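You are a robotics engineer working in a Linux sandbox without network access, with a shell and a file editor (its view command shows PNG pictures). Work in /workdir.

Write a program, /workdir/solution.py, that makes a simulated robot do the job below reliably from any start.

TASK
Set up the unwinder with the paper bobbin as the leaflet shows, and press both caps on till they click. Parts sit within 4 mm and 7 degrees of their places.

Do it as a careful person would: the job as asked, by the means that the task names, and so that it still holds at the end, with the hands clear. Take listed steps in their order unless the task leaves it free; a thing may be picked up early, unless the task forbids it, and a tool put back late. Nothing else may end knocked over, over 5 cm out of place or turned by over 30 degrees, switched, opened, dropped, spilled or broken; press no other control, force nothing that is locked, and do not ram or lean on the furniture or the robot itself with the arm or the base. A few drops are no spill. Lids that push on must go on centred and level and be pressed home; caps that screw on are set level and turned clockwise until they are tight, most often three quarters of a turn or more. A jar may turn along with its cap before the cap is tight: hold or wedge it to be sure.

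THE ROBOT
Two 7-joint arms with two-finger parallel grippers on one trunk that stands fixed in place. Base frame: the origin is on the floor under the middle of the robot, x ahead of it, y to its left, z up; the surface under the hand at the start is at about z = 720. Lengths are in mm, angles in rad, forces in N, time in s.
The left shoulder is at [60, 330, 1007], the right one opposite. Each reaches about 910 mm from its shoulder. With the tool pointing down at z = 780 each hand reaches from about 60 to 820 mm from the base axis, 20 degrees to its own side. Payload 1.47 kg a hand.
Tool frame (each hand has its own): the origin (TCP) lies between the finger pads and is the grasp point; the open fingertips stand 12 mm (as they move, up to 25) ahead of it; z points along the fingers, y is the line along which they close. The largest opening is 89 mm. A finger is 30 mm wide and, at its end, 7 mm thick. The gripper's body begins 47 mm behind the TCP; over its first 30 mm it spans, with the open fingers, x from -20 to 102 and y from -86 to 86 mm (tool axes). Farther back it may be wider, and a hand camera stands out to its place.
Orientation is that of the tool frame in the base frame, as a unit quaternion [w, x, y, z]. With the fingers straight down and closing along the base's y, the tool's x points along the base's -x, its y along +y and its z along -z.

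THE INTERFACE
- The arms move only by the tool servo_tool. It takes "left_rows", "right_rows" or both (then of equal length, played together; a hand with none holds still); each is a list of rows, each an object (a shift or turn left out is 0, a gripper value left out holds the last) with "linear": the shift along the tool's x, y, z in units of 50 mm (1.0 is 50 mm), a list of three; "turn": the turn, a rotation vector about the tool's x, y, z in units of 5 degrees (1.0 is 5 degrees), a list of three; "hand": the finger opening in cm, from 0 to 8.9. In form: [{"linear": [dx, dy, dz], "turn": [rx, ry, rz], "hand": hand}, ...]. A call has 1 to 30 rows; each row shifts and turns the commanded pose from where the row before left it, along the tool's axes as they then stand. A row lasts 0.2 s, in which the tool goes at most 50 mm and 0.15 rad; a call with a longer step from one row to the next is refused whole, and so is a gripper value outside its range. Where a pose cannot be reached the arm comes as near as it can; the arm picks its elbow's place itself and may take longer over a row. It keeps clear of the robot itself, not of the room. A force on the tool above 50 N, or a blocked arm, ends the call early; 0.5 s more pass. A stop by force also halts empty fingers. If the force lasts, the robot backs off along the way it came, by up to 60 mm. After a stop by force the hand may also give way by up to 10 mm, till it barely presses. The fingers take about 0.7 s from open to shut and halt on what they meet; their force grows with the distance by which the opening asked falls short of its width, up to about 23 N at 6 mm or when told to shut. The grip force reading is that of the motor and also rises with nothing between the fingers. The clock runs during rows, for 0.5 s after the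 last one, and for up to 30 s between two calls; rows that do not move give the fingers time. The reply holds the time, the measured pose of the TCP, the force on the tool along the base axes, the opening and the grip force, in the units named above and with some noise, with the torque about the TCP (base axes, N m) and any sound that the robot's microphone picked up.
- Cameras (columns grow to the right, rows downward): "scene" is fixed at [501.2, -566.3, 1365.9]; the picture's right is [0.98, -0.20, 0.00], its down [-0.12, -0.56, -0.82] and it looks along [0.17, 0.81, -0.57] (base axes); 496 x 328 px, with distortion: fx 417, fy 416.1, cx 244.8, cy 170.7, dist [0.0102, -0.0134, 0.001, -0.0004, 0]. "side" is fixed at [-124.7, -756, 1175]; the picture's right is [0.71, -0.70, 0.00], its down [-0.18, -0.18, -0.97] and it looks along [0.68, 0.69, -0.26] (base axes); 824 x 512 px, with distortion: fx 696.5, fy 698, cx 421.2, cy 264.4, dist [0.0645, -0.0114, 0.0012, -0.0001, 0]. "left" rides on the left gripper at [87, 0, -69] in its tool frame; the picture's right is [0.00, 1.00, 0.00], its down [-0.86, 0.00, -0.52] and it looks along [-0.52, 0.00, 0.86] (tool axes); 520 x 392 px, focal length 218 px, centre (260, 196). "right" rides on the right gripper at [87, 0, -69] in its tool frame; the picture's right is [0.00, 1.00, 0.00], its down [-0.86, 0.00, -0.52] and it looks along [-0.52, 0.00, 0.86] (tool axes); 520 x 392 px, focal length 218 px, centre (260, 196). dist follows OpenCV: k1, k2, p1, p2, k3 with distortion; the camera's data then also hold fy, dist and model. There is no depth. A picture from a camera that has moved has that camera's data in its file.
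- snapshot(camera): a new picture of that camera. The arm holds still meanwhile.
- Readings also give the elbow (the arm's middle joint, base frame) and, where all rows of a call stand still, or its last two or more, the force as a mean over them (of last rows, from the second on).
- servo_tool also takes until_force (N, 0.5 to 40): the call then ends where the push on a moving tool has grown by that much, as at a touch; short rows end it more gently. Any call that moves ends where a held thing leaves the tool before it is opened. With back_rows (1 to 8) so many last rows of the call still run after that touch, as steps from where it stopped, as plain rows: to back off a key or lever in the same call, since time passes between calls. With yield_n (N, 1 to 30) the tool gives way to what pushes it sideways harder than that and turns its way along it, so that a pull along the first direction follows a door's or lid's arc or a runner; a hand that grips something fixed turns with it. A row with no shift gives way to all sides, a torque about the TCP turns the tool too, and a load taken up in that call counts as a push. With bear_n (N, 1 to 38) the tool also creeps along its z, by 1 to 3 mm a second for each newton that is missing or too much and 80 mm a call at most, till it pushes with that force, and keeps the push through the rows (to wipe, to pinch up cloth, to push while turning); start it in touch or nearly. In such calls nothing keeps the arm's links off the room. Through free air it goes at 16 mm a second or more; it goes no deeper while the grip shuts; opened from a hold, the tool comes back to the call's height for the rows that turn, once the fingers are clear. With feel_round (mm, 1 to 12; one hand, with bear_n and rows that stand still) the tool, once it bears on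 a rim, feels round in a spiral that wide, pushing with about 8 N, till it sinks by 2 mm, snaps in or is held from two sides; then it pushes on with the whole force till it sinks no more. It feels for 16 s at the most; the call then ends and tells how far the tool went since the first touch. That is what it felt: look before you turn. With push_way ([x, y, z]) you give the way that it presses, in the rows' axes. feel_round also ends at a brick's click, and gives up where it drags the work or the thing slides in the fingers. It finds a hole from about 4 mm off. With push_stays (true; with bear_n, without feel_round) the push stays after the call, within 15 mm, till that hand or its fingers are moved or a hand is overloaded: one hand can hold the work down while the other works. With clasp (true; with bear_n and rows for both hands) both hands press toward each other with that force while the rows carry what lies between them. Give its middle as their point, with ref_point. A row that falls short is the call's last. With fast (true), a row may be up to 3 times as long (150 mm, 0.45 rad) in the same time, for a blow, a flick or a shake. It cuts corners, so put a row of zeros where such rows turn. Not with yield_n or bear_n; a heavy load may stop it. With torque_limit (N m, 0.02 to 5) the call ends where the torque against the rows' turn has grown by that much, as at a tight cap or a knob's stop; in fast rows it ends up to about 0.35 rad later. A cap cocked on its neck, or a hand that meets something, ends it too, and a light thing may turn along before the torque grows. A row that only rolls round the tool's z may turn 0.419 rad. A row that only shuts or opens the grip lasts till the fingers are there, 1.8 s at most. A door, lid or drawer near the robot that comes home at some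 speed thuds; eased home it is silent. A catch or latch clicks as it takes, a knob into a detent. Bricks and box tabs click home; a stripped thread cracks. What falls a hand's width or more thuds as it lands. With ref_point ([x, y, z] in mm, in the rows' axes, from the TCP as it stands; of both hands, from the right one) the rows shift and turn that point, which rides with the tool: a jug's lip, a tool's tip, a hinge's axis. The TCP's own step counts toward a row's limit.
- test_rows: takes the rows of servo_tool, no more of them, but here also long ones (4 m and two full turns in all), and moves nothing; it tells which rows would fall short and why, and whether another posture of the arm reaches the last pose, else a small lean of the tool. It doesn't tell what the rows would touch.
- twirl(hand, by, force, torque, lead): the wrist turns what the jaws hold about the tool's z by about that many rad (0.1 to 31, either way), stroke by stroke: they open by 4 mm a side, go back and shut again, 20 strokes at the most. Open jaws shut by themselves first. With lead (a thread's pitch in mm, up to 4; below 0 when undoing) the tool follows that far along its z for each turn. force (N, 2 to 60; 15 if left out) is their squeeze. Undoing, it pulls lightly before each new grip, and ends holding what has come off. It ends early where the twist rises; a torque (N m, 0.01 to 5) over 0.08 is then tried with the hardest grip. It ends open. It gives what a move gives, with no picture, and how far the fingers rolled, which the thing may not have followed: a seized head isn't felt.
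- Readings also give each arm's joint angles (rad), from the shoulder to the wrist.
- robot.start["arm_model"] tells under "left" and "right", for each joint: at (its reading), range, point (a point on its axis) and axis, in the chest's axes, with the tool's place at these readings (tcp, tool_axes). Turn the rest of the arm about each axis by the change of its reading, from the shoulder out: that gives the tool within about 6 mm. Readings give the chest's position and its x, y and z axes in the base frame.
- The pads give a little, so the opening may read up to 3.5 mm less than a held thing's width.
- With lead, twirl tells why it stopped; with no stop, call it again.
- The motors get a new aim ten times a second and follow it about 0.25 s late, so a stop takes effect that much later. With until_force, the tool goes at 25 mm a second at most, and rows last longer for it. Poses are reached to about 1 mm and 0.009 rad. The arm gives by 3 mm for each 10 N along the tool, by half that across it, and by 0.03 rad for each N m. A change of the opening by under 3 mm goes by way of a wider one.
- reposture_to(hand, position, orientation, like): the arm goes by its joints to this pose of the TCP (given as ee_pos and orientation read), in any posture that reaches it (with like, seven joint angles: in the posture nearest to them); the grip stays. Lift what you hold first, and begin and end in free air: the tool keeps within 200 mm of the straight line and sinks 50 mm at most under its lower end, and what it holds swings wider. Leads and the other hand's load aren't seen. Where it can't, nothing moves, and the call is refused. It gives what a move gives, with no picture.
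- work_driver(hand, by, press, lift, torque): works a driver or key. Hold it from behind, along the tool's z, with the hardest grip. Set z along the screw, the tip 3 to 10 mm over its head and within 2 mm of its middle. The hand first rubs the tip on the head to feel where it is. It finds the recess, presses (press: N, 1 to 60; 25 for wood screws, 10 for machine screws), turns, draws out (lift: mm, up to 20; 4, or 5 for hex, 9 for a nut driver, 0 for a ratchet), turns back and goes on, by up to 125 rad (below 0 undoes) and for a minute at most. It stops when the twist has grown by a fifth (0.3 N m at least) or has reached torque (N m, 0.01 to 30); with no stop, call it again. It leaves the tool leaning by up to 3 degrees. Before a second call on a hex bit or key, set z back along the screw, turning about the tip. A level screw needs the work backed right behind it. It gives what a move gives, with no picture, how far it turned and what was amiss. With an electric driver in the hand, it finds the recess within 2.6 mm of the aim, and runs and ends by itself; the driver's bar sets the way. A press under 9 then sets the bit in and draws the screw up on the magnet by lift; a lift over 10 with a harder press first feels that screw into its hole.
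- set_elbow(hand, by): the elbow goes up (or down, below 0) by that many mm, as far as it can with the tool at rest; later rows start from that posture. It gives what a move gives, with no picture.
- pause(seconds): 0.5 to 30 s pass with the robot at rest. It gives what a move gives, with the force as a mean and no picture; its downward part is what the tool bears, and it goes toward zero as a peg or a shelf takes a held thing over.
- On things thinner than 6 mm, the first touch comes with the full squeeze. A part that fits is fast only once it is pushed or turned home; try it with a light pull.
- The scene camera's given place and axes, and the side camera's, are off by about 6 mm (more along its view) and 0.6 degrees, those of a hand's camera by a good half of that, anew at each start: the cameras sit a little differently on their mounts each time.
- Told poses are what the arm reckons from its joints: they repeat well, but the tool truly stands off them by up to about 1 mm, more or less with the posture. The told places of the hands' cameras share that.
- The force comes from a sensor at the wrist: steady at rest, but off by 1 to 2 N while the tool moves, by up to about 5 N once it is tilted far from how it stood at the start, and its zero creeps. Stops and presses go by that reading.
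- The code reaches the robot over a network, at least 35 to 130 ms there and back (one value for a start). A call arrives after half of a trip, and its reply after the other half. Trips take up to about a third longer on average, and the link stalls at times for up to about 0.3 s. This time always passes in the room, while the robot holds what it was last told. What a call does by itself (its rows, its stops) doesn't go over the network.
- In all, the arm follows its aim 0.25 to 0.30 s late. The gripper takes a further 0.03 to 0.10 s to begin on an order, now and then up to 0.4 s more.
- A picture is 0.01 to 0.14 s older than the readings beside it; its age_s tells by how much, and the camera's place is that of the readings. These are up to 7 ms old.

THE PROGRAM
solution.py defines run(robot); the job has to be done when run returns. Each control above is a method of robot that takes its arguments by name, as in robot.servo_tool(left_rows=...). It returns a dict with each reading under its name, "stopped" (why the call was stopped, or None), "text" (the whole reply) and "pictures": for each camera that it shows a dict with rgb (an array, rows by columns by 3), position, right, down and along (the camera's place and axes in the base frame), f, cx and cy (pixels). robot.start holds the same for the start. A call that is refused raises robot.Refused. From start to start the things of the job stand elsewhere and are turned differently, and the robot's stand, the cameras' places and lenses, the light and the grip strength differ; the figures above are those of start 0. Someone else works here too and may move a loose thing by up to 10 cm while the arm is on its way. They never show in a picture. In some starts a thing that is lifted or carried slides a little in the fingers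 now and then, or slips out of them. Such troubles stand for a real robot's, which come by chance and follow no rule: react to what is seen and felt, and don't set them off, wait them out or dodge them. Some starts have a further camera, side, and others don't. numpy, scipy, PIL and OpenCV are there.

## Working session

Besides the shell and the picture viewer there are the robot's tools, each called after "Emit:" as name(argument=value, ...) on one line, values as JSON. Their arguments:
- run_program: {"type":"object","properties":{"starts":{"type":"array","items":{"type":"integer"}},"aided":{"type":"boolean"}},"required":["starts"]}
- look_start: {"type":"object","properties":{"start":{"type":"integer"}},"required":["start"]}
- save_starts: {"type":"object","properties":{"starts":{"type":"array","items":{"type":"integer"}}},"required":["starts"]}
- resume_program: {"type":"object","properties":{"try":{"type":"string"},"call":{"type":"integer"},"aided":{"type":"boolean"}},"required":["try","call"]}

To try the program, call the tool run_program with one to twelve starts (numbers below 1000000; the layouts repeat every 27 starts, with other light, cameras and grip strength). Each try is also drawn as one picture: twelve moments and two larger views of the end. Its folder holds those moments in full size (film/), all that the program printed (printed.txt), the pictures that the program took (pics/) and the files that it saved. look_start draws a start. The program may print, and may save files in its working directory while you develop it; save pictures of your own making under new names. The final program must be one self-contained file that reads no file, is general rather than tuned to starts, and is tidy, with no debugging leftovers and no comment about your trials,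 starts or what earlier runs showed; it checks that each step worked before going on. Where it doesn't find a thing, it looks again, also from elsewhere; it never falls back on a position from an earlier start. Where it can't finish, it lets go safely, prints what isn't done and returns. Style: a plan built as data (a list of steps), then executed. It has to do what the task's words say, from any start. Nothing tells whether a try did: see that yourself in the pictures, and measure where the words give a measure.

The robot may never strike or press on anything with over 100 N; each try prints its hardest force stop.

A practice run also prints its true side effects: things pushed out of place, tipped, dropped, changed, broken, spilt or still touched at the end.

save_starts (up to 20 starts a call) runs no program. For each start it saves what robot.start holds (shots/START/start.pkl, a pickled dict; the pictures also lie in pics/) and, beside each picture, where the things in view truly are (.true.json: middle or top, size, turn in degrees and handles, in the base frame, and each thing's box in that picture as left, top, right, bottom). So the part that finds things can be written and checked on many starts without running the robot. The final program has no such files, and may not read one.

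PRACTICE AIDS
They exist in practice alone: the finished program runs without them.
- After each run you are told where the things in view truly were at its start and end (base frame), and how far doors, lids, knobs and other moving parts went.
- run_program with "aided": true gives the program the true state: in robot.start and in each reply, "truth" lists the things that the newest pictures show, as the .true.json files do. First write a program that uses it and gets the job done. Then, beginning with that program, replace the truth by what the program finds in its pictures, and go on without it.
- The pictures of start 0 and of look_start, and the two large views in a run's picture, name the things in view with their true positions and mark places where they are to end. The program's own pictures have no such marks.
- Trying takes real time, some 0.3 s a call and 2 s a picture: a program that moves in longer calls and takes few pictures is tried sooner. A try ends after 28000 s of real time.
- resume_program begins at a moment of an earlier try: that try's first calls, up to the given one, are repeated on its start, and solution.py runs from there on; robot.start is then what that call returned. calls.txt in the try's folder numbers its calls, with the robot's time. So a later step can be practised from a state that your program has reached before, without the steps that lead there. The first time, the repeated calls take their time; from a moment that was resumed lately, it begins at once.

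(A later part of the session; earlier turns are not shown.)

Emit:
run_program(starts=[0,2,3,5,7,8,11,13,17,21,23,24], aided=true)

```text
start 0: the program ran to its end; ended at 717 s after 431 calls; force stops 0; side effects: none; picture: runs/012_start0/film.png
truly, at the start (base frame, mm): brake disc middle [686.0, 424.0, 752.0], turned 151.0 degrees; side flange middle [786.0, 409.0, 787.0], turned 151.0 degrees; wooden hub middle [584.0, -6.0, 746.0], turned -107.0 degrees; paper bobbin middle [712.0, 15.0, 777.0], turned -107.0 degrees; side flange middle [752.0, 347.0, 787.0], turned 151.0 degrees; guide roller middle [638.0, 451.0, 740.0], turned 151.0 degrees; axle cap middle [654.0, -75.0, 742.0], turned 93.0 degrees; pin cap middle [590.0, -87.0, 738.0], turned -36.0 degrees; bobbin cradle middle [665.0, -26.0, 730.0], turned -78.0 degrees
truly, at the end (base frame, mm): brake disc middle [705.0, 152.0, 825.0], turned 0.0 degrees; side flange middle [786.0, 409.0, 787.0], turned -135.0 degrees; wooden hub middle [705.0, 115.0, 825.0], turned 0.0 degrees; paper bobbin middle [634.0, -268.0, 742.0], turned 81.0 degrees; side flange middle [705.0, 143.0, 825.0], turned 0.0 degrees; guide roller middle [638.0, 450.0, 740.0], turned -135.0 degrees; axle cap middle [654.0, -75.0, 742.0], turned 89.0 degrees; pin cap middle [590.0, -87.0, 738.0], turned -32.0 degrees; bobbin cradle middle [665.0, -26.0, 730.0], turned -78.0 degrees; leaflet middle [1009.0, 64.0, 853.0], turned -90.0 degrees
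truly, parts that move: brown mailer left inner wall turns from 90 (shut) to 0 (open) degrees: 0 at the start, 0 to 0 on the way, 0 at the end; brown mailer left wall top turns from 90 (shut) to 0 (open) degrees: 0 at the start, 0 to 0 on the way, 0 at the end; brown mailer left outer wall turns from 90 (shut) to 0 (open) degrees: -0 at the start, -0 to -0 on the way, -0 at the end
paper bobbin: it slipped out of the fingers
paper bobbin: it was not where it had been seen
paper bobbin: it was not where it had been seen
paper bobbin: it was not where it had been seen
paper bobbin: it was not where it had been seen
too many tries

start 2: the program ran to its end; ended at 701 s after 388 calls; force stops 0; side effects: unw tip is still touched; picture: runs/012_start2/film.png
truly, at the start (base frame, mm): brake disc middle [693.0, 383.0, 752.0], turned 152.0 degrees; side flange middle [793.0, 369.0, 787.0], turned 152.0 degrees; wooden hub middle [661.0, -64.0, 746.0], turned -113.0 degrees; paper bobbin middle [791.0, -57.0, 777.0], turned -113.0 degrees; side flange middle [760.0, 307.0, 787.0], turned 152.0 degrees; guide roller middle [644.0, 408.0, 740.0], turned 152.0 degrees; axle cap middle [724.0, -139.0, 742.0], turned 87.0 degrees; pin cap middle [659.0, -144.0, 738.0], turned -42.0 degrees
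truly, at the end (base frame, mm): brake disc middle [705.0, 101.0, 824.0], turned 180.0 degrees; side flange middle [705.0, 92.0, 825.0], turned -179.0 degrees; wooden hub middle [705.0, 65.0, 825.0], turned 0.0 degrees; paper bobbin middle [705.0, 66.0, 823.0], turned -180.0 degrees; side flange middle [705.0, 38.0, 825.0], turned 178.0 degrees; guide roller middle [613.0, 65.0, 782.0], turned 0.0 degrees; axle cap middle [705.0, 22.0, 825.0], turned 0.0 degrees; pin cap middle [613.0, 24.0, 782.0], turned 24.0 degrees; bobbin cradle middle [740.0, -92.0, 730.0], turned -85.0 degrees; flange rack middle [732.0, 361.0, 739.0], turned -118.0 degrees; leaflet middle [1010.0, 61.0, 853.0], turned -87.0 degrees
brake disc: it slipped out of the fingers
brake disc: it was not where it had been seen
side flange: it slipped out of the fingers
pin cap: it does not click
stuck

start 3: the program ran to its end; ended at 350 s after 197 calls; force stops 0; side effects: none; picture: runs/012_start3/film.png
truly, at the start (base frame, mm): brake disc middle [665.0, 323.0, 752.0], turned 173.0 degrees; side flange middle [763.0, 347.0, 787.0], turned 173.0 degrees; wooden hub middle [687.0, -227.0, 746.0], turned -112.0 degrees; paper bobbin middle [816.0, -219.0, 777.0], turned -112.0 degrees; side flange middle [755.0, 278.0, 787.0], turned 173.0 degrees; guide roller middle [610.0, 330.0, 740.0], turned 173.0 degrees; axle cap middle [750.0, -302.0, 742.0], turned 87.0 degrees; pin cap middle [685.0, -308.0, 738.0], turned -41.0 degrees
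truly, at the end (base frame, mm): brake disc middle [705.0, 51.0, 825.0], turned 0.0 degrees; side flange middle [705.0, -14.0, 824.0], turned 179.0 degrees; wooden hub middle [705.0, 14.0, 825.0], turned 0.0 degrees; paper bobbin middle [705.0, 16.0, 823.0], turned -180.0 degrees; side flange middle [705.0, 42.0, 825.0], turned -180.0 degrees; guide roller middle [610.0, 330.0, 740.0], turned 173.0 degrees; axle cap middle [655.0, -1.0, 729.0], turned 54.0 degrees; pin cap middle [685.0, -308.0, 738.0], turned -38.0 degrees; bobbin cradle middle [765.0, -254.0, 730.0], turned -84.0 degrees; orange packet middle [655.0, -550.0, 728.0], turned -6.0 degrees
truly, parts that move: brown mailer left inner wall turns from 90 (shut) to 0 (open) degrees: 0 at the start, 0 to 0 on the way, 0 at the end; brown mailer left wall top turns from 90 (shut) to 0 (open) degrees: 0 at the start, 0 to 0 on the way, 0 at the end; brown mailer left outer wall turns from 90 (shut) to 0 (open) degrees: -0 at the start, -0 to -0 on the way, -0 at the end
axle cap: the right arm was stopped in row 5 (right hand): the arm was blocked (hand on something outside); the commanded pose is now the measured one
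the axle cap lies where no hand can take it

start 5: the program ran to its end; ended at 453 s after 254 calls; force stops 0; side effects: none; picture: runs/012_start5/film.png
truly, at the start (base frame, mm): brake disc middle [655.0, 281.0, 752.0], turned 168.0 degrees; side flange middle [756.0, 295.0, 787.0], turned 168.0 degrees; wooden hub middle [684.0, -163.0, 746.0], turned -131.0 degrees; paper bobbin middle [810.0, -197.0, 777.0], turned -131.0 degrees; side flange middle [741.0, 227.0, 787.0], turned 168.0 degrees; guide roller middle [602.0, 293.0, 740.0], turned 168.0 degrees; axle cap middle [720.0, -255.0, 742.0], turned 69.0 degrees; pin cap middle [657.0, -239.0, 738.0], turned -60.0 degrees; flange rack middle [699.0, 272.0, 739.0], turned -102.0 degrees
truly, at the end (base frame, mm): brake disc middle [705.0, 51.0, 824.0], turned 0.0 degrees; side flange middle [705.0, -12.0, 825.0], turned 0.0 degrees; wooden hub middle [705.0, 15.0, 824.0], turned 0.0 degrees; paper bobbin middle [705.0, 16.0, 823.0], turned 0.0 degrees; side flange middle [705.0, 42.0, 825.0], turned 180.0 degrees; guide roller middle [613.0, 15.0, 782.0], turned 0.0 degrees; axle cap middle [705.0, -28.0, 825.0], turned 0.0 degrees; pin cap middle [613.0, -25.0, 782.0], turned 0.0 degrees

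start 7: the program ran to its end; ended at 488 s after 270 calls; force stops 0; side effects: none; picture: runs/012_start7/film.png
truly, at the start (base frame, mm): brake disc middle [654.0, 305.0, 752.0], turned -176.0 degrees; side flange middle [746.0, 348.0, 787.0], turned -176.0 degrees; wooden hub middle [630.0, -81.0, 746.0], turned -131.0 degrees; paper bobbin middle [756.0, -115.0, 777.0], turned -131.0 degrees; side flange middle [751.0, 278.0, 787.0], turned -176.0 degrees; guide roller middle [599.0, 301.0, 740.0], turned -176.0 degrees; axle cap middle [666.0, -173.0, 742.0], turned 68.0 degrees; pin cap middle [603.0, -157.0, 738.0], turned -60.0 degrees; bobbin cradle middle [695.0, -132.0, 730.0], turned -103.0 degrees
truly, at the end (base frame, mm): brake disc middle [705.0, 101.0, 824.0], turned 0.0 degrees; side flange middle [705.0, 38.0, 825.0], turned 0.0 degrees; wooden hub middle [705.0, 65.0, 824.0], turned 0.0 degrees; paper bobbin middle [705.0, 66.0, 824.0], turned 0.0 degrees; side flange middle [705.0, 92.0, 825.0], turned -176.0 degrees; guide roller middle [613.0, 65.0, 782.0], turned 0.0 degrees; axle cap middle [705.0, 22.0, 825.0], turned 0.0 degrees; pin cap middle [613.0, 25.0, 782.0], turned 0.0 degrees
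wooden hub: it slipped out of the fingers

start 8: the program ran to its end; ended at 427 s after 243 calls; force stops 0; side effects: none; picture: runs/012_start8/film.png
truly, at the start (base frame, mm): brake disc middle [645.0, 271.0, 752.0], turned -174.0 degrees; side flange middle [736.0, 315.0, 787.0], turned -174.0 degrees; wooden hub middle [688.0, -101.0, 746.0], turned -153.0 degrees; paper bobbin middle [792.0, -179.0, 777.0], turned -153.0 degrees; side flange middle [743.0, 245.0, 787.0], turned -174.0 degrees; guide roller middle [591.0, 265.0, 740.0], turned -174.0 degrees; axle cap middle [687.0, -199.0, 742.0], turned 47.0 degrees; pin cap middle [634.0, -161.0, 738.0], turned -82.0 degrees
truly, at the end (base frame, mm): brake disc middle [705.0, 101.0, 824.0], turned 0.0 degrees; side flange middle [705.0, 38.0, 825.0], turned 0.0 degrees; wooden hub middle [705.0, 65.0, 825.0], turned 0.0 degrees; paper bobbin middle [705.0, 66.0, 823.0], turned -35.0 degrees; side flange middle [705.0, 92.0, 825.0], turned 0.0 degrees; guide roller middle [613.0, 65.0, 782.0], turned 0.0 degrees; axle cap middle [705.0, 22.0, 825.0], turned 0.0 degrees; pin cap middle [613.0, 25.0, 782.0], turned 0.0 degrees
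truly, parts that move: brown mailer left inner wall turns from 90 (shut) to 0 (open) degrees: 0 at the start, 0 to 0 on the way, 0 at the end; brown mailer left wall top turns from 90 (shut) to 0 (open) degrees: 0 at the start, 0 to 0 on the way, 0 at the end; brown mailer left outer wall turns from 90 (shut) to 0 (open) degrees: -0 at the start, -0 to -0 on the way, -0 at the end

start 11: the program ran to its end; ended at 464 s after 262 calls; force stops 0; side effects: unw roller is still touched; unw tip is still touched; picture: runs/012_start11/film.png
truly, at the start (base frame, mm): brake disc middle [684.0, 478.0, 752.0], turned 160.0 degrees; side flange middle [785.0, 478.0, 787.0], turned 160.0 degrees; wooden hub middle [617.0, -64.0, 746.0], turned -111.0 degrees; paper bobbin middle [747.0, -53.0, 777.0], turned -111.0 degrees; side flange middle [761.0, 412.0, 787.0], turned 160.0 degrees; guide roller middle [632.0, 496.0, 740.0], turned 160.0 degrees; axle cap middle [681.0, -137.0, 742.0], turned 88.0 degrees; pin cap middle [617.0, -144.0, 738.0], turned -40.0 degrees
truly, at the end (base frame, mm): brake disc middle [705.0, 201.0, 825.0], turned 0.0 degrees; side flange middle [705.0, 138.0, 824.0], turned -180.0 degrees; wooden hub middle [705.0, 165.0, 825.0], turned 0.0 degrees; paper bobbin middle [705.0, 166.0, 824.0], turned 0.0 degrees; side flange middle [705.0, 192.0, 825.0], turned 0.0 degrees; guide roller middle [613.0, 165.0, 782.0], turned 0.0 degrees; axle cap middle [705.0, 122.0, 825.0], turned 0.0 degrees; pin cap middle [622.0, 118.0, 777.0], turned 50.0 degrees; bobbin cradle middle [696.0, -89.0, 730.0], turned -83.0 degrees; flange rack middle [726.0, 462.0, 739.0], turned -110.0 degrees; leaflet middle [1026.0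, 173.0, 853.0], turned -78.0 degrees
truly, parts that move: brown mailer left inner wall turns from 90 (shut) to 0 (open) degrees: 0 at the start, 0 to 0 on the way, 0 at the end; brown mailer left wall top turns from 90 (shut) to 0 (open) degrees: 0 at the start, 0 to 0 on the way, 0 at the end; brown mailer left outer wall turns from 90 (shut) to 0 (open) degrees: -0 at the start, -0 to -0 on the way, -0 at the end; brown mailer left back ear turns from 90 (shut) to 0 (open) degrees: 0 at the start, 0 to 0 on the way, 0 at the end; brown mailer left front ear turns from 90 (shut) to 0 (open) degrees: -0 at the start, -0 to -0 on the way, -0 at the end
side flange: it slipped out of the fingers
pin cap: it does not click
stuck

start 13: the program ran to its end; ended at 466 s after 265 calls; force stops 0; side effects: none; picture: runs/012_start13/film.png
truly, at the start (base frame, mm): brake disc middle [657.0, 276.0, 752.0], turned -175.0 degrees; side flange middle [749.0, 319.0, 787.0], turned -175.0 degrees; wooden hub middle [646.0, -143.0, 746.0], turned -131.0 degrees; paper bobbin middle [772.0, -176.0, 777.0], turned -131.0 degrees; side flange middle [755.0, 250.0, 787.0], turned -175.0 degrees; guide roller middle [603.0, 271.0, 740.0], turned -175.0 degrees; axle cap middle [682.0, -234.0, 742.0], turned 69.0 degrees; pin cap middle [619.0, -219.0, 738.0], turned -59.0 degrees; bobbin cradle middle [712.0, -193.0, 730.0], turned -102.0 degrees
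truly, at the end (base frame, mm): brake disc middle [705.0, 101.0, 824.0], turned 0.0 degrees; side flange middle [705.0, 38.0, 825.0], turned 0.0 degrees; wooden hub middle [705.0, 65.0, 825.0], turned 0.0 degrees; paper bobbin middle [705.0, 66.0, 824.0], turned -180.0 degrees; side flange middle [705.0, 92.0, 824.0], turned 0.0 degrees; guide roller middle [613.0, 65.0, 782.0], turned 0.0 degrees; axle cap middle [705.0, 22.0, 825.0], turned 0.0 degrees; pin cap middle [613.0, 25.0, 782.0], turned 0.0 degrees
side flange: it slipped out of the fingers

start 17: the program ran to its end; ended at 430 s after 243 calls; force stops 0; side effects: none; picture: runs/012_start17/film.png
truly, at the start (base frame, mm): brake disc middle [715.0, 367.0, 752.0], turned 156.0 degrees; side flange middle [816.0, 361.0, 787.0], turned 156.0 degrees; wooden hub middle [594.0, -117.0, 746.0], turned -88.0 degrees; paper bobbin middle [709.0, -56.0, 777.0], turned -88.0 degrees; side flange middle [788.0, 297.0, 787.0], turned 156.0 degrees; guide roller middle [665.0, 389.0, 740.0], turned 156.0 degrees; axle cap middle [683.0, -160.0, 742.0], turned 111.0 degrees; pin cap middle [626.0, -191.0, 738.0], turned -17.0 degrees; bobbin cradle middle [677.0, -110.0, 730.0], turned -60.0 degrees
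truly, at the end (base frame, mm): brake disc middle [705.0, 151.0, 825.0], turned -180.0 degrees; side flange middle [705.0, 88.0, 825.0], turned -180.0 degrees; wooden hub middle [705.0, 115.0, 824.0], turned 0.0 degrees; paper bobbin middle [705.0, 116.0, 824.0], turned -1.0 degrees; side flange middle [705.0, 142.0, 825.0], turned -180.0 degrees; guide roller middle [613.0, 115.0, 782.0], turned 0.0 degrees; axle cap middle [705.0, 72.0, 825.0], turned 0.0 degrees; pin cap middle [613.0, 75.0, 782.0], turned 0.0 degrees; orange packet middle [655.0, -450.0, 728.0], turned -6.0 degrees
truly, parts that move: brown mailer left inner wall turns from 90 (shut) to 0 (open) degrees: 0 at the start, 0 to 0 on the way, 0 at the end

start 21: the program ran to its end; ended at 440 s after 248 calls; force stops 0; side effects: none; picture: runs/012_start21/film.png
truly, at the start (base frame, mm): brake disc middle [609.0, 328.0, 752.0], turned 178.0 degrees; side flange middle [705.0, 360.0, 787.0], turned 178.0 degrees; wooden hub middle [687.0, -113.0, 746.0], turned -141.0 degrees; paper bobbin middle [805.0, -167.0, 777.0], turned -141.0 degrees; side flange middle [703.0, 290.0, 787.0], turned 178.0 degrees; guide roller middle [554.0, 330.0, 740.0], turned 178.0 degrees; axle cap middle [707.0, -209.0, 742.0], turned 59.0 degrees; pin cap middle [647.0, -183.0, 738.0], turned -69.0 degrees; brown mailer left front ear middle [566.0, -747.0, 721.0], turned to -0.0 degrees (shut 90.0, open 0.0); orange packet middle [655.0, -550.0, 728.0], turned -6.0 degrees
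truly, at the end (base frame, mm): brake disc middle [705.0, 51.0, 824.0], turned 0.0 degrees; side flange middle [705.0, -12.0, 825.0], turned 180.0 degrees; wooden hub middle [705.0, 15.0, 824.0], turned 0.0 degrees; paper bobbin middle [705.0, 16.0, 823.0], turned 180.0 degrees; side flange middle [705.0, 42.0, 825.0], turned 0.0 degrees; guide roller middle [613.0, 15.0, 782.0], turned 0.0 degrees; axle cap middle [705.0, -28.0, 825.0], turned 0.0 degrees; pin cap middle [613.0, -25.0, 782.0], turned 0.0 degrees; flange rack middle [654.0, 326.0, 739.0], turned -92.0 degrees
truly, parts that move: brown mailer left front ear turns from 90 (shut) to 0 (open) degrees: -0 at the start, -0 to -0 on the way, -0 at the end

start 23: the program ran to its end; ended at 91 s after 74 calls; force stops 0; side effects: none; picture: runs/012_start23/film.png
truly, at the start (base frame, mm): brake disc middle [661.0, 404.0, 752.0], turned -154.0 degrees; side flange middle [731.0, 477.0, 787.0], turned -154.0 degrees; wooden hub middle [586.0, -46.0, 746.0], turned -132.0 degrees; paper bobbin middle [711.0, -83.0, 777.0], turned -132.0 degrees; side flange middle [762.0, 414.0, 787.0], turned -154.0 degrees; guide roller middle [611.0, 380.0, 740.0], turned -154.0 degrees; axle cap middle [620.0, -138.0, 742.0], turned 67.0 degrees; pin cap middle [557.0, -121.0, 738.0], turned -61.0 degrees; bobbin cradle middle [651.0, -98.0, 730.0], turned -104.0 degrees; flange rack middle [701.0, 423.0, 739.0], turned -64.0 degrees
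truly, at the end (base frame, mm): brake disc middle [661.0, 404.0, 752.0], turned -154.0 degrees; side flange middle [731.0, 477.0, 787.0], turned -154.0 degrees; wooden hub middle [586.0, -46.0, 746.0], turned -132.0 degrees; paper bobbin middle [711.0, -83.0, 777.0], turned -132.0 degrees; side flange middle [762.0, 414.0, 787.0], turned -154.0 degrees; guide roller middle [611.0, 380.0, 740.0], turned -154.0 degrees; axle cap middle [620.0, -138.0, 742.0], turned 67.0 degrees; pin cap middle [557.0, -121.0, 738.0], turned -61.0 degrees; bobbin cradle middle [651.0, -98.0, 730.0], turned -104.0 degrees; flange rack middle [701.0, 423.0, 739.0], turned -64.0 degrees; leaflet middle [1042.0, 195.0, 853.0], turned -80.0 degrees
the left arm was stopped in row 4 (right hand): the arm was blocked (hand on the other arm); the commanded pose is now the measured one

start 24: the program ran to its end; ended at 140 s after 92 calls; force stops 0; side effects: none; picture: runs/012_start24/film.png
truly, at the start (base frame, mm): brake disc middle [628.0, 253.0, 752.0], turned -167.0 degrees; side flange middle [713.0, 308.0, 787.0], turned -167.0 degrees; wooden hub middle [602.0, -137.0, 746.0], turned -100.0 degrees; paper bobbin middle [727.0, -100.0, 777.0], turned -100.0 degrees; side flange middle [729.0, 240.0, 787.0], turned -167.0 degrees; guide roller middle [575.0, 240.0, 740.0], turned -167.0 degrees; axle cap middle [680.0, -196.0, 742.0], turned 100.0 degrees; pin cap middle [618.0, -216.0, 738.0], turned -29.0 degrees; bobbin cradle middle [685.0, -146.0, 730.0], turned -72.0 degrees
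truly, at the end (base frame, mm): brake disc middle [665.0, -69.0, 731.0], turned 81.0 degrees; side flange middle [713.0, 308.0, 787.0], turned -160.0 degrees; wooden hub middle [602.0, -137.0, 746.0], turned -96.0 degrees; paper bobbin middle [727.0, -100.0, 777.0], turned -96.0 degrees; side flange middle [729.0, 240.0, 787.0], turned -160.0 degrees; guide roller middle [575.0, 240.0, 740.0], turned -164.0 degrees; axle cap middle [680.0, -196.0, 742.0], turned 99.0 degrees; pin cap middle [618.0, -216.0, 738.0], turned -29.0 degrees; bobbin cradle middle [685.0, -146.0, 730.0], turned -72.0 degrees; flange rack middle [672.0, 263.0, 739.0], turned -77.0 degrees; leaflet middle [998.0, 13.0, 853.0], turned -94.0 degrees
brake disc: it slipped out of the fingers
the brake disc lies where no hand can take it
```

```bash
cd /workdir && ls && wc -l src/*.py && cat src/a_head.py src/b_things.py
```

```text
all.txt
build.py
dev
m1.png
m2.png
m3.png
pics
runs
shots
solution.py
src
start0
  141 src/a_head.py
  101 src/b_things.py
  314 src/c_vision.py
  164 src/d_arm.py
  161 src/e_plan.py
  344 src/f_job.py
 1225 total
"""Sets up the paper unwinder as its leaflet shows.

The hand cameras find the stand and the parts by fitting their known outlines to the pictures.
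Each part is picked from its tray, measured in the fingers and slid on to its shaft by feel.
Lengths are in mm, forces in N, angles in degrees; poses are 4 x 4 matrices.
"""
import math
from dataclasses import dataclass, replace
from functools import cached_property, lru_cache

import cv2
import numpy as np
from scipy.spatial import ConvexHull
from scipy.spatial.transform import Rotation

TABLE = 720.0
TRAY = 727.8


class Trouble(Exception):
    """A step cannot be carried on as it was begun."""


class Lost(Trouble):
    """The part is no longer in the fingers."""


class GiveUp(Exception):
    """Trying again would not help."""


# ---------------------------------------------------------------- poses and shapes

def shift(x=0.0, y=0.0, z=0.0):
    pose = np.eye(4)
    pose[:3, 3] = x, y, z
    return pose


def turn(x=0.0, y=0.0, z=0.0):
    """The turn by a rotation vector."""
    pose = np.eye(4)
    pose[:3, :3] = cv2.Rodrigues(np.radians(np.array([x, y, z], float)))[0]
    return pose


def nudge(six):
    return shift(*six[:3]) @ turn(*six[3:6])


def standing(x, y, z, yaw):
    return shift(x, y, z) @ turn(z=yaw)


def place_of(pose):
    return np.r_[pose[:3, 3], math.degrees(math.atan2(-pose[0, 1], pose[1, 1]))]


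def inverse(pose):
    return np.linalg.inv(pose)


def carry(pose, points):
    return np.asarray(points, float) @ pose[:3, :3].T + pose[:3, 3]


def turn_between(a, b):
    """The rotation vector, in a's axes, that turns a into b."""
    return Rotation.from_matrix(a[:3, :3].T @ b[:3, :3]).as_rotvec(degrees=True)


def apart(a, b):
    return float(np.linalg.norm(a[:3, 3] - b[:3, 3]))


class Solid:
    """The convex hull of some points."""

    def __init__(self, points, shiny=False):
        self.points = np.asarray(points, float)
        self.shiny = shiny
        hull = ConvexHull(self.points)
        faces = hull.equations
        self.planes = np.unique(faces.round(5), axis=0)
        edges = np.array([(*np.delete(corners, k), i, j) for i, corners in enumerate(hull.simplices)
                          for k, j in enumerate(hull.neighbors[i])
                          if i < j and faces[i, :3] @ faces[j, :3] < 1 - 1e-7])
        self.ends = self.points[edges[:, :2]]
        self.sides = faces[edges[:, 2:]]

    def outline(self, eye):
        """The ends of the edges that make up the outline as seen from eye."""
        facing = self.sides @ np.r_[eye, 1] > 0
        return self.ends[facing[:, 0] != facing[:, 1]]

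    def hides(self, eye, points, margin):
        gap = margin - self.planes @ np.r_[eye, 1]
        slope = (points - eye) @ self.planes[:, :3].T
        share = gap / np.where(slope == 0, 1e-9, slope)
        enters = np.where(slope < 0, share, -np.inf).max(1)
        leaves = np.where(slope >= 0, share, np.inf).min(1)
        return (enters < leaves) & (enters < 1) & (leaves > 0)

    def distance(self, points):
        """About how far the points lie outside; below zero for those inside."""
        return (points @ self.planes[:, :3].T + self.planes[:, 3]).max(1)

    @cached_property
    def skin(self):
        """Points along all edges."""
        points = [np.linspace(a, b, int(np.linalg.norm(b - a) / 8) + 2) for a, b in self.ends]
        return np.unique(np.concatenate(points).round(3), axis=0)


def rod(x, z, y0, y1, radius, bevel=0.5, shiny=False):
    """A cylinder along y with bevelled ends."""
    angles = (np.arange(48) + 0.5) * np.pi / 24
    rings = [(y0, radius - bevel), (y0 + bevel, radius), (y1 - bevel, radius), (y1, radius - bevel)]
    return Solid([(x + 1.0014 * r * np.cos(a), y, z + 1.0014 * r * np.sin(a)) for y, r in rings for a in angles],
                 shiny)


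def slab(corners, y0, y1):
    return Solid([(x, y, z) for y in (y0, y1) for x, z in corners])


def box(x0, x1, y0, y1, z0, z1):
    return slab([(x0, z0), (x1, z0), (x1, z1), (x0, z1)], y0, y1)


def gap(solids, pose, obstacles):
    """About the least distance between solids at a pose and (solid, pose) obstacles; 50 if it is more."""
    least = 50.0
    for other, place in obstacles:
        across = inverse(place) @ pose
        for solid in solids:
            corners = carry(across, solid.points)
            if np.r_[corners.min(0) - other.points.max(0), other.points.min(0) - corners.max(0)].max() < least:
                least = min(least, other.distance(carry(across, solid.skin)).min(),
                            solid.distance(carry(inverse(across), other.skin)).min())
    return least


# ---------------------------------------------------------------- the things
# The stand's frame: its origin is on the table under the shoulder of the axle, y runs along the
# shafts toward the upright, z is up. A part's frame: its middle, with y along its bore.

@dataclass(frozen=True)
class Shaft:
    x: float
    z: float
    collar_radius: float
    radius: float
    stub_radius: float
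    shoulder: float     # y where the collar ends
    step: float         # y where the thin end begins
    tip: float

    def solids(self):
        return [rod(self.x, self.z, self.shoulder, 23.9, self.collar_radius, shiny=True),
                rod(self.x, self.z, self.step, self.shoulder, self.radius, shiny=True),
                rod(self.x, self.z, self.tip, self.step, self.stub_radius, shiny=True)]


AXLE = Shaft(0.0, 105.0, 12.85, 5.9, 4.3, 0.0, -74.2, -84.8)
PIN = Shaft(-92.5, 61.8, 7.8, 4.25, 2.7, -9.4, -72.2, -82.4)
STAND_BODY = [box(-115.4, 59.7, -21.1, 58.6, 0, 6.5),
              slab([(-111.5, 6.5), (50.3, 6.5), (23.5, 119.7), (14.2, 129.2), (-22.1, 129.5), (-108.7, 80.1)],
                   23.9, 33.5)]
STAND = STAND_BODY + AXLE.solids() + PIN.solids()


class Part:
    """A round part with a bore along its axis."""

    def __init__(self, name, colour, diameter, length, bevel):
        self.name, self.colour, self.radius, self.length = name, colour, diameter / 2, length
        self.solid = rod(0, 0, -length / 2, length / 2, self.radius, bevel)


DISC = Part("brake disc", "grey", 47.8, 9, 0.7)
FLANGE = Part("side flange", "red", 119.8, 9, 0.7)
HUB = Part("wooden hub", "brown", 35.9, 45, 2.0)
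BOBBIN = Part("paper bobbin", "tan", 100.3, 44, 0.3)
AXLE_CAP = Part("axle cap", "black", 30, 18, 0.4)
ROLLER = Part("guide roller", "white", 24.2, 62.2, 0.5)
PIN_CAP = Part("pin cap", "yellow", 21, 16, 0.4)

# Colours as log(red / green), log(blue / green) and log(green), less those of the table: mean, spread.
COLOURS = {
    "green": ((0.0, 0.0, -0.05), (0.04, 0.04, 0.25)),
    "wood": ((0.48, -0.25, -0.10), (0.035, 0.035, 0.2)),
    "blue": ((-0.25, 0.55, -0.55), (0.2, 0.17, 0.5)),
    "red": ((1.15, 0.0, -0.9), (0.22, 0.15, 0.5)),
    "grey": ((0.17, 0.18, -0.5), (0.05, 0.06, 0.3)),
    "black": ((0.18, 0.18, -0.9), (0.07, 0.08, 0.45)),
    "white": ((0.18, 0.12, 0.45), (0.05, 0.06, 0.22)),
    "tan": ((0.39, -0.20, 0.15), (0.035, 0.04, 0.2)),
    "brown": ((0.49, -0.14, -0.38), (0.05, 0.05, 0.2)),
    "yellow": ((0.31, -0.85, 0.25), (0.1, 0.28, 0.3)),
}
ALIKE = {"grey": "black", "black": "grey"}


# ---------------------------------------------------------------- the gripper, in the tool's frame

OPEN = 89.0
MOUNT = shift(87, 0, -70) @ turn(y=-31.13) @ turn(z=90)


def fingertip(width):
    """How far the fingertips stand ahead of the tool point: they swing forward as they close."""
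    return math.sqrt(55 ** 2 - (width / 2 - 9) ** 2) - 30.0


@lru_cache
def fingers(width):
    tip, y = fingertip(width), width / 2
    solids = []
    for side in (-1, 1):
        link = [(y + 2, tip - 46), (y + 11, tip - 37), (y + 20, tip - 42), (y + 36, tip - 60), (11, -76), (45, -91)]
        solids += [box(-16, 16, side * y, side * (y + 7), tip - 42, tip),
                   box(-9, 9, side * (y + 6), side * (y + 11.5), tip - 45, tip - 13),
                   Solid([(x, side * a, b) for x in (-18, 18) for a, b in link])]
    return solids


PALM = [Solid([(a * x, b * y, z) for a in (-1, 1) for b in (-1, 1)
               for x, y, z in ((22, 38, -47), (24, 52, -77), (38, 52, -110), (38, 52, -250))])]
CAMERA = [box(68, 106, -20, 20, -100, -52), box(-62, -30, -25, 25, -140, -90)]


def finger_marks(width):
    """Points on clean edges of the open fingers, with the way along each edge and the way out of it."""
    y = width / 2
    edges = [((12, y, 10.0), (-12, y, 10.0), (0, -1, 1), 8),
             ((-13.8, y, 6), (-13.8, y, -16), (-1, -1, 0), 10),
             ((16.5, y + 3.2, 8.85), (16.5, y + 5.6, 8.85), (1, 0, 1), 4),
             ((16.5, y + 6.86, 6), (16.5, y + 6.86, -4), (1, 1, 0), 8)]
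    marks = [np.array([point, np.subtract(b, a) / 20, np.multiply(out, 0.3)]) * (1, side, 1)
             for side in (-1, 1) for a, b, out, count in edges for point in np.linspace(a, b, count)]
    return np.array(marks).transpose(1, 0, 2)
```

```bash
cd /workdir && cat src/c_vision.py
```

```text
# ---------------------------------------------------------------- seeing

def pixels_at(image, where, how=cv2.INTER_LINEAR):
    where = np.asarray(where, np.float32)
    return cv2.remap(image, where[..., 0], where[..., 1], how, borderMode=cv2.BORDER_REPLICATE)


class View:
    """A hand camera's picture, with the tool's pose and opening at that time."""

    def __init__(self, picture, tool, width, mount=MOUNT, table_colour=None):
        self.tool, self.width, self.mount = tool, width, mount
        self.focal = picture["f"]
        self.centre = np.array([picture["cx"], picture["cy"]]) - 0.5
        self.size = np.array(picture["rgb"].shape[1::-1])
        rgb = cv2.GaussianBlur(picture["rgb"][..., :3].astype(np.float32), (0, 0), 0.6)
        self.channels = rgb @ np.array([[0.3, 0.3, 0.3], [1, -1, 0], [0.5, 0.5, -1]], np.float32).T
        log = np.log(rgb + 6)
        self.tint = np.dstack([log[..., 0] - log[..., 1], log[..., 2] - log[..., 1], log[..., 1]])
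        gripper = np.zeros(rgb.shape[:2], np.uint8)
        for solid in fingers(width) + PALM:
            corners = carry(inverse(mount), solid.skin)
            corners = self.project(corners[corners[:, 2] > 20]).round().astype(np.int32)
            cv2.fillConvexPoly(gripper, cv2.convexHull(corners), 1)
        self.free = (1 - cv2.dilate(gripper, np.ones((5, 5), np.uint8))).astype(np.float32)
        red, blue, _ = cv2.split(self.tint)
        green = (red < -0.06) & (blue < 0) & (red + blue < -0.22) & (self.free > 0)
        enough = green.sum() > 8000 or table_colour is None
        self.table_colour = np.median(self.tint[green], axis=0) if enough else table_colour
        self.maps = {"dark": np.clip(2.2 - 0.45 * np.log(rgb.mean(2) + 10), 0, 1) * 1.5}

    @property
    def camera(self):
        return self.tool @ self.mount

    def project(self, points):
        """Pixels of points given in the camera's frame."""
        return points[..., :2] / np.maximum(points[..., 2:], 1) * self.focal + self.centre

    def inside(self, where):
        return ((where > 4) & (where < self.size - 5)).all(-1)

    def at_height(self, pixel, z):
        eye = self.camera[:3, 3]
        ray = self.camera[:3, :3] @ np.r_[(pixel - self.centre) / self.focal, 1]
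        return eye + ray * (z - eye[2]) / ray[2]

    def colour(self, name):
        """For each pixel, the chance that it has that colour."""
        if name not in self.maps:
            tint = self.tint - self.table_colour
            odds = {}
            for other, (mean, spread) in COLOURS.items():
                squares = (((tint - np.float32(mean)) / np.float32(spread)) ** 2).sum(2)
                odds[other] = (1 + squares / 5) ** -4 / np.float32(np.prod(spread) ** 0.5)
            total = sum(odds.values()) + np.float32(0.005)
            for other in COLOURS:
                self.maps[other] = odds[other] / (total - odds.get(ALIKE.get(other), 0))
        return self.maps[name]

    def edges(self, where, normals, reach, colour=None, brightness=1.0):
        """How far along each normal the edge lies, and how strong it is.

        With a colour it is where that colour ends, otherwise any change, brightness counting as told.
        """
        steps = np.arange(-reach - 1, reach + 1.01, 0.25)
        lines = where[:, None] + steps[:, None] * normals[:, None]
        along = normals[:, None, ::-1] * (1, -1)
        image = self.channels if colour is None else self.colour(colour)
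        profile = sum(pixels_at(image, lines + k * along, cv2.INTER_CUBIC) for k in (-1, 0, 1)) / 3
        change, steps = profile[:, 4:] - profile[:, :-4], steps[2:-2]
        if colour is None:
            change[..., 0] *= np.reshape(brightness, (-1, 1))
            change = np.linalg.norm(change, axis=2)
        else:
            change = 50 * np.maximum(-change, 0)
        peaks = (change[:, 1:-1] >= change[:, :-2]) & (change[:, 1:-1] > change[:, 2:])
        merit = peaks * np.sqrt(change[:, 1:-1]) * np.exp(-0.5 * (steps[1:-1] / reach) ** 2)
        best, rows = merit.argmax(1) + 1, np.arange(len(where))
        before, top, after = (change[rows, best + k] for k in (-1, 0, 1))
        between = np.clip(0.5 * (before - after) / np.minimum(before - 2 * top + after, -1e-6), -1, 1)
        return steps[best] + 0.25 * between, np.where(merit.max(1) > 0, top, 0)


def outline_points(view, solid, seen, spacing):
    """Points of a solid's outline, in its own frame, and their outward normals in the picture.

    seen is the solid's pose in the camera's frame.
    """
    ends = solid.outline(inverse(seen)[:3, 3])
    flat = view.project(carry(seen, ends))
    ways = flat[:, 1] - flat[:, 0]
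    lengths = np.clip(np.linalg.norm(ways, axis=1), 1e-6, 900)
    run = np.cumsum(lengths)
    marks = np.arange(spacing / 2, run[-1] if len(run) else 0, spacing)
    i = np.searchsorted(run, marks)
    points = ends[i, 1] + ((run[i] - marks) / lengths[i])[:, None] * (ends[i, 0] - ends[i, 1])
    normals = ways[i, ::-1] * (1, -1) / np.linalg.norm(ways[i], axis=1, keepdims=True)
    outward = flat[i, 0] - flat.mean((0, 1))
    return points, normals * np.sign((outward * normals).sum(1, keepdims=True))


class Outline:
    """Some solids in one view. seen(x) gives their pose in the camera's frame for the unknowns x."""

    def __init__(self, view, solids, colour, seen, others=()):
        self.view, self.solids, self.colour, self.seen = view, solids, colour, seen
        self.screens = [(solid, inverse(view.mount)) for solid in fingers(view.width) + PALM]
        self.screens += [(solid, inverse(view.camera) @ pose) for solid, pose in others]

    def measure(self, x, reach):
        rough, seen, found = reach > 4, self.seen(x), []
        screens = self.screens + [(solid, seen) for solid in self.solids]
        for solid in self.solids:
            if rough and solid.shiny:
                continue
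            points, normals = outline_points(self.view, solid, seen, 2.5)
            near = carry(seen, points)
            keep = self.view.inside(self.view.project(near))
            for other, pose in screens:
                if other is not solid:
                    back = inverse(pose)
                    keep &= ~other.hides(back[:3, 3], carry(back, near), 1.0)
            found.append(np.c_[points, normals, np.full(len(points), 0.08 if solid.shiny else 0.5)][keep])
        found = np.concatenate(found)
        return found[:, :3], found[:, 3:5], (self.colour if rough else None), found[:, 5]


class FingerOutline:
    """The open fingers in one view. seen(x) gives the tool's pose in the camera's frame."""

    def __init__(self, view, seen):
        self.view, self.seen = view, seen

    def measure(self, x, reach):
        points, along, out = finger_marks(self.view.width)
        flat, ahead, outside = (self.view.project(carry(self.seen(x), points + d)) for d in (0, along, out))
        normals = (ahead - flat)[:, ::-1] * (1, -1)
        normals *= np.sign(((outside - flat) * normals).sum(1, keepdims=True))
        return points, normals / np.linalg.norm(normals, axis=1, keepdims=True), ("dark" if reach > 3 else None), 1.0


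def fit(outlines, start, spread, reaches):
    """Changes the unknowns until the outlines lie on the pictures' edges.

    spread tells how well each is known beforehand. Gives them with the share of points that agree.
    """
    start = np.array(start, float)
    x, pull = start.copy(), (0.6 / np.array(spread, float)) ** 2
    agreeing = []
    for reach in reaches:
        slopes, misses, strengths = [], [], []
        for outline in outlines:
            points, normals, colour, brightness = outline.measure(x, reach)
            if len(points):
                flat, *moved = (outline.view.project(carry(outline.seen(x + step), points))
                                for step in np.r_[[0 * x], 0.01 * np.eye(len(x))])
                miss, strength = outline.view.edges(flat, normals, reach, colour, brightness)
                slopes.append((((np.array(moved) - flat) * normals).sum(2) / 0.01).T)
                misses.append(miss)
                strengths.append(strength)
        if sum(map(len, misses)) < 10:
            return start, 0.0
        slope, miss, strength = map(np.concatenate, (slopes, misses, strengths))
        step = np.zeros(len(x))
        for scale in (reach, reach / 2, reach / 3, reach / 4):
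            weight = np.clip(strength / 8, 0, 1) ** 2 / (1 + ((miss - slope @ step) / scale) ** 2) ** 2
            step = np.linalg.solve(slope.T @ (weight[:, None] * slope) + np.diag(pull),
                                   slope.T @ (weight * miss) - pull * (x - start))
        x = x + step
        agreeing = (np.abs(miss - slope @ step) < 0.8) & (strength > 4)
    return x, float(np.mean(agreeing))


def search(view, part, z, tiles, widest):
    """Likely places (x, y, z, yaw) of a part that rests on its rim with its middle at height z.

    tiles are the middles (x, y) of the 40 mm squares to look in; widest is the largest yaw to try.
    """
    colour = cv2.GaussianBlur(view.colour(part.colour), (0, 0), 1.0)
    soft = cv2.GaussianBlur(view.channels, (0, 0), 0.8) * np.float32([0.7, 1, 1])
    back = inverse(view.camera)
    grid = np.array([(x, y, 0) for x in np.arange(-19, 20, 2.5) for y in np.arange(-19, 20, 2.5)])
    patch = cv2.blur(colour * view.free, (7, 7))
    found = []
    for tile in [np.array([x, y, z]) for x, y in tiles]:
        probes = view.project(carry(back, tile + grid + (0, 0, part.radius * 0.7)))[None]
        if (pixels_at(patch, probes) * view.inside(probes)).max() < 0.2:
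            continue
        for yaw in np.arange(-widest, widest + 1, 5 if part.radius > 40 else 9):
            seen = back @ standing(*tile, yaw)
            spacing = (2 * part.radius + part.length) * view.focal / max(seen[2, 3], 50) / 20
            points, normals = outline_points(view, part.solid, seen, spacing)
            flat = view.project(carry(seen, points) + (grid @ back[:3, :3].T)[:, None])
            shown = view.inside(flat) * pixels_at(view.free, flat)
            contrast = np.linalg.norm(pixels_at(soft, flat - 1.7 * normals) - pixels_at(soft, flat + 1.7 * normals), axis=2)
            inner, core = flat - 2.5 * normals, (flat + flat.mean(1, keepdims=True)) / 2
            merit = (2 * contrast / (contrast + 12) + np.sqrt(pixels_at(colour, core) * pixels_at(colour, inner))) / 3
            merit = (merit * shown).sum(1) / np.maximum(shown.sum(1), 0.75 * len(points))
            found.append((merit.max(), *(tile + grid[merit.argmax()]), yaw))
    places = []
    for _, *place in sorted(found, reverse=True):
        if all(math.dist(place[:2], other[:2]) > 8 or abs(place[3] - other[3]) > 20 for other in places):
            places.append(place)
    return places[:8]


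def settle(views, part, place, others=(), height=0.15):
    """The exact place (x, y, z, yaw) of a resting part near the given one, and how well it fits, up to 1."""
    outlines = [Outline(view, [part.solid], part.colour,
                        lambda x, back=inverse(view.camera): back @ standing(*x), others) for view in views]
    place, _ = fit(outlines, place, (8, 8, height, 15), (3, 3, 2, 2, 1.5))
    return place, min(support(outline, place) * filled(outline.view, part, standing(*place)) for outline in outlines)


def support(outline, x):
    """How well edges bear an outline out on all of its sides, up to 1."""
    points, normals, _, _ = outline.measure(x, 2)
    if len(points) < 10:
        return 0.0
    miss, strength = outline.view.edges(outline.view.project(carry(outline.seen(x), points)), normals, 2, None, 0.7)
    agreement = strength ** 2 / (strength ** 2 + 25) * np.exp(-0.5 * (miss / 0.8) ** 2)
    main = np.linalg.eigh(normals.T @ normals)[1].T
    weights = np.clip(np.r_[main, -main] @ normals.T - 0.6, 0, 1)
    return float(np.prod((weights @ agreement + 0.03) / (weights.sum(1) + 0.2)) ** 0.35)


def silhouette(view, solid, pose):
    flat = view.project(carry(inverse(view.camera) @ pose, solid.points))
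    mask = np.zeros(view.free.shape, np.uint8)
    return cv2.fillConvexPoly(mask, cv2.convexHull(np.clip(16 * flat, -1e5, 1e5).astype(np.int32)), 1, shift=4)


def filled(view, part, pose):
    """How well the colour inside a part's outline suits the part, up to 1."""
    inner = cv2.erode(silhouette(view, part.solid, pose), np.ones((3, 3), np.uint8))
    shown = inner * view.free > 0
    if shown.sum() <= 0.25 * inner.sum():
        return 0.0
    return min(1.0, float(np.sqrt(view.colour(part.colour)[shown]).mean()) / 0.7)


def locate(view, part, levels, tiles, widest, others=()):
    """The distinct places at which a part may rest on one of the levels, with their fit, the best first."""
    found = [settle([view], part, place, others) for level in levels
             for place in search(view, part, level + part.radius, tiles, widest)]
    places = []
    for place, quality in sorted(found, key=lambda entry: -entry[1]):
        if all(math.dist(place[:2], other[:2]) > max(25, 0.8 * part.radius) for other, _ in places):
            places.append((place, quality))
    return places


def stand_guess(view):
    """The stand's rough place (x, y, z, yaw) from the largest blue patch, or None."""
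    blue = view.colour("blue") * view.free
    count, _, stats, middles = cv2.connectedComponentsWithStats((blue > 0.5).astype(np.uint8))
    if count < 2 or stats[1:, 4].max() < 600:
        return None
    middle = view.at_height(middles[1 + stats[1:, 4].argmax()], TABLE + 30)
    gain = (blue - 0.4) * view.free

    def merit(place):
        return gain[sum(silhouette(view, solid, standing(*place)) for solid in STAND_BODY) > 0].sum()

    def climb(place):
        for size in (8, 4, 2, 1):
            steps = [sign * size * axis for axis in np.eye(4)[[0, 1, 3]] for sign in (-1, 1)]
            while merit(better := max((place + step for step in steps), key=merit)) > merit(place):
                place = better
        return place

    return max((climb(np.array([middle[0] + 25, middle[1] - 20, TABLE, yaw])) for yaw in (-40, 0, 40)), key=merit)


def calibrate(views, place):
    """The stand's place and the camera's true mount from several views of the stand and the fingers."""
    outlines = []
    for view in views:
        outlines.append(FingerOutline(view, lambda x: inverse(MOUNT @ nudge(x[4:]))))
        outlines.append(Outline(view, STAND, "blue", lambda x, tool=view.tool:
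                                inverse(tool @ MOUNT @ nudge(x[4:])) @ standing(*x[:4])))
    x, share = fit(outlines, np.r_[place, np.zeros(6)], (30, 30, 0.4, 10, 2, 2, 3, 0.12, 0.12, 0.12),
                   (16, 16, 12, 8, 6, 4, 3, 2, 2, 2))
    return x[:4], MOUNT @ nudge(x[4:]), share


def wall_beside(view, stand):
    """The y at which the table ends on the left of the stand, or as far as it is seen."""
    ys = np.arange(stand[1, 3] + 100, stand[1, 3] + 800, 4)
    points = np.array([(x, y, TABLE) for y in ys for x in stand[0, 3] + np.arange(-120, 180, 10)])
    flat = view.project(carry(inverse(view.camera), points)).reshape(len(ys), -1, 2)
    green = (pixels_at(view.colour("green"), flat) * view.inside(flat)).mean(1)
    return float(ys[np.cumsum(green - 0.3).argmax()])


def refit(view, part, pose, spread, starts, others=()):
    """A part's pose near the given one, tried from several nudges of it, and how well it fits, up to 1."""
    outline = Outline(view, [part.solid], part.colour, lambda x: inverse(view.camera) @ pose @ nudge(x), others)
    found = []
    for start in starts:
        x, _ = fit([outline], start, spread, (4, 4, 3, 2, 2, 1.5))
        found.append((support(outline, x) * filled(view, part, pose @ nudge(x)), x))
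    quality, x = max(found, key=lambda entry: entry[0] / (1 + np.abs(entry[1]).sum() / 100))
    return pose @ nudge(x), quality


def is_bare(view, pose, radius):
    """Whether nothing but the table is seen round a place."""
    points = [(r * math.cos(a), r * math.sin(a), 0) for r in np.linspace(0, radius, 6) for a in np.arange(0, 6.3, 0.2)]
    flat = view.project(carry(inverse(view.camera) @ shift(*pose[:2, 3], TABLE), points))[None]
    return (pixels_at(view.colour("green") * view.free, flat) * view.inside(flat) > 0.3).mean() > 0.985
```

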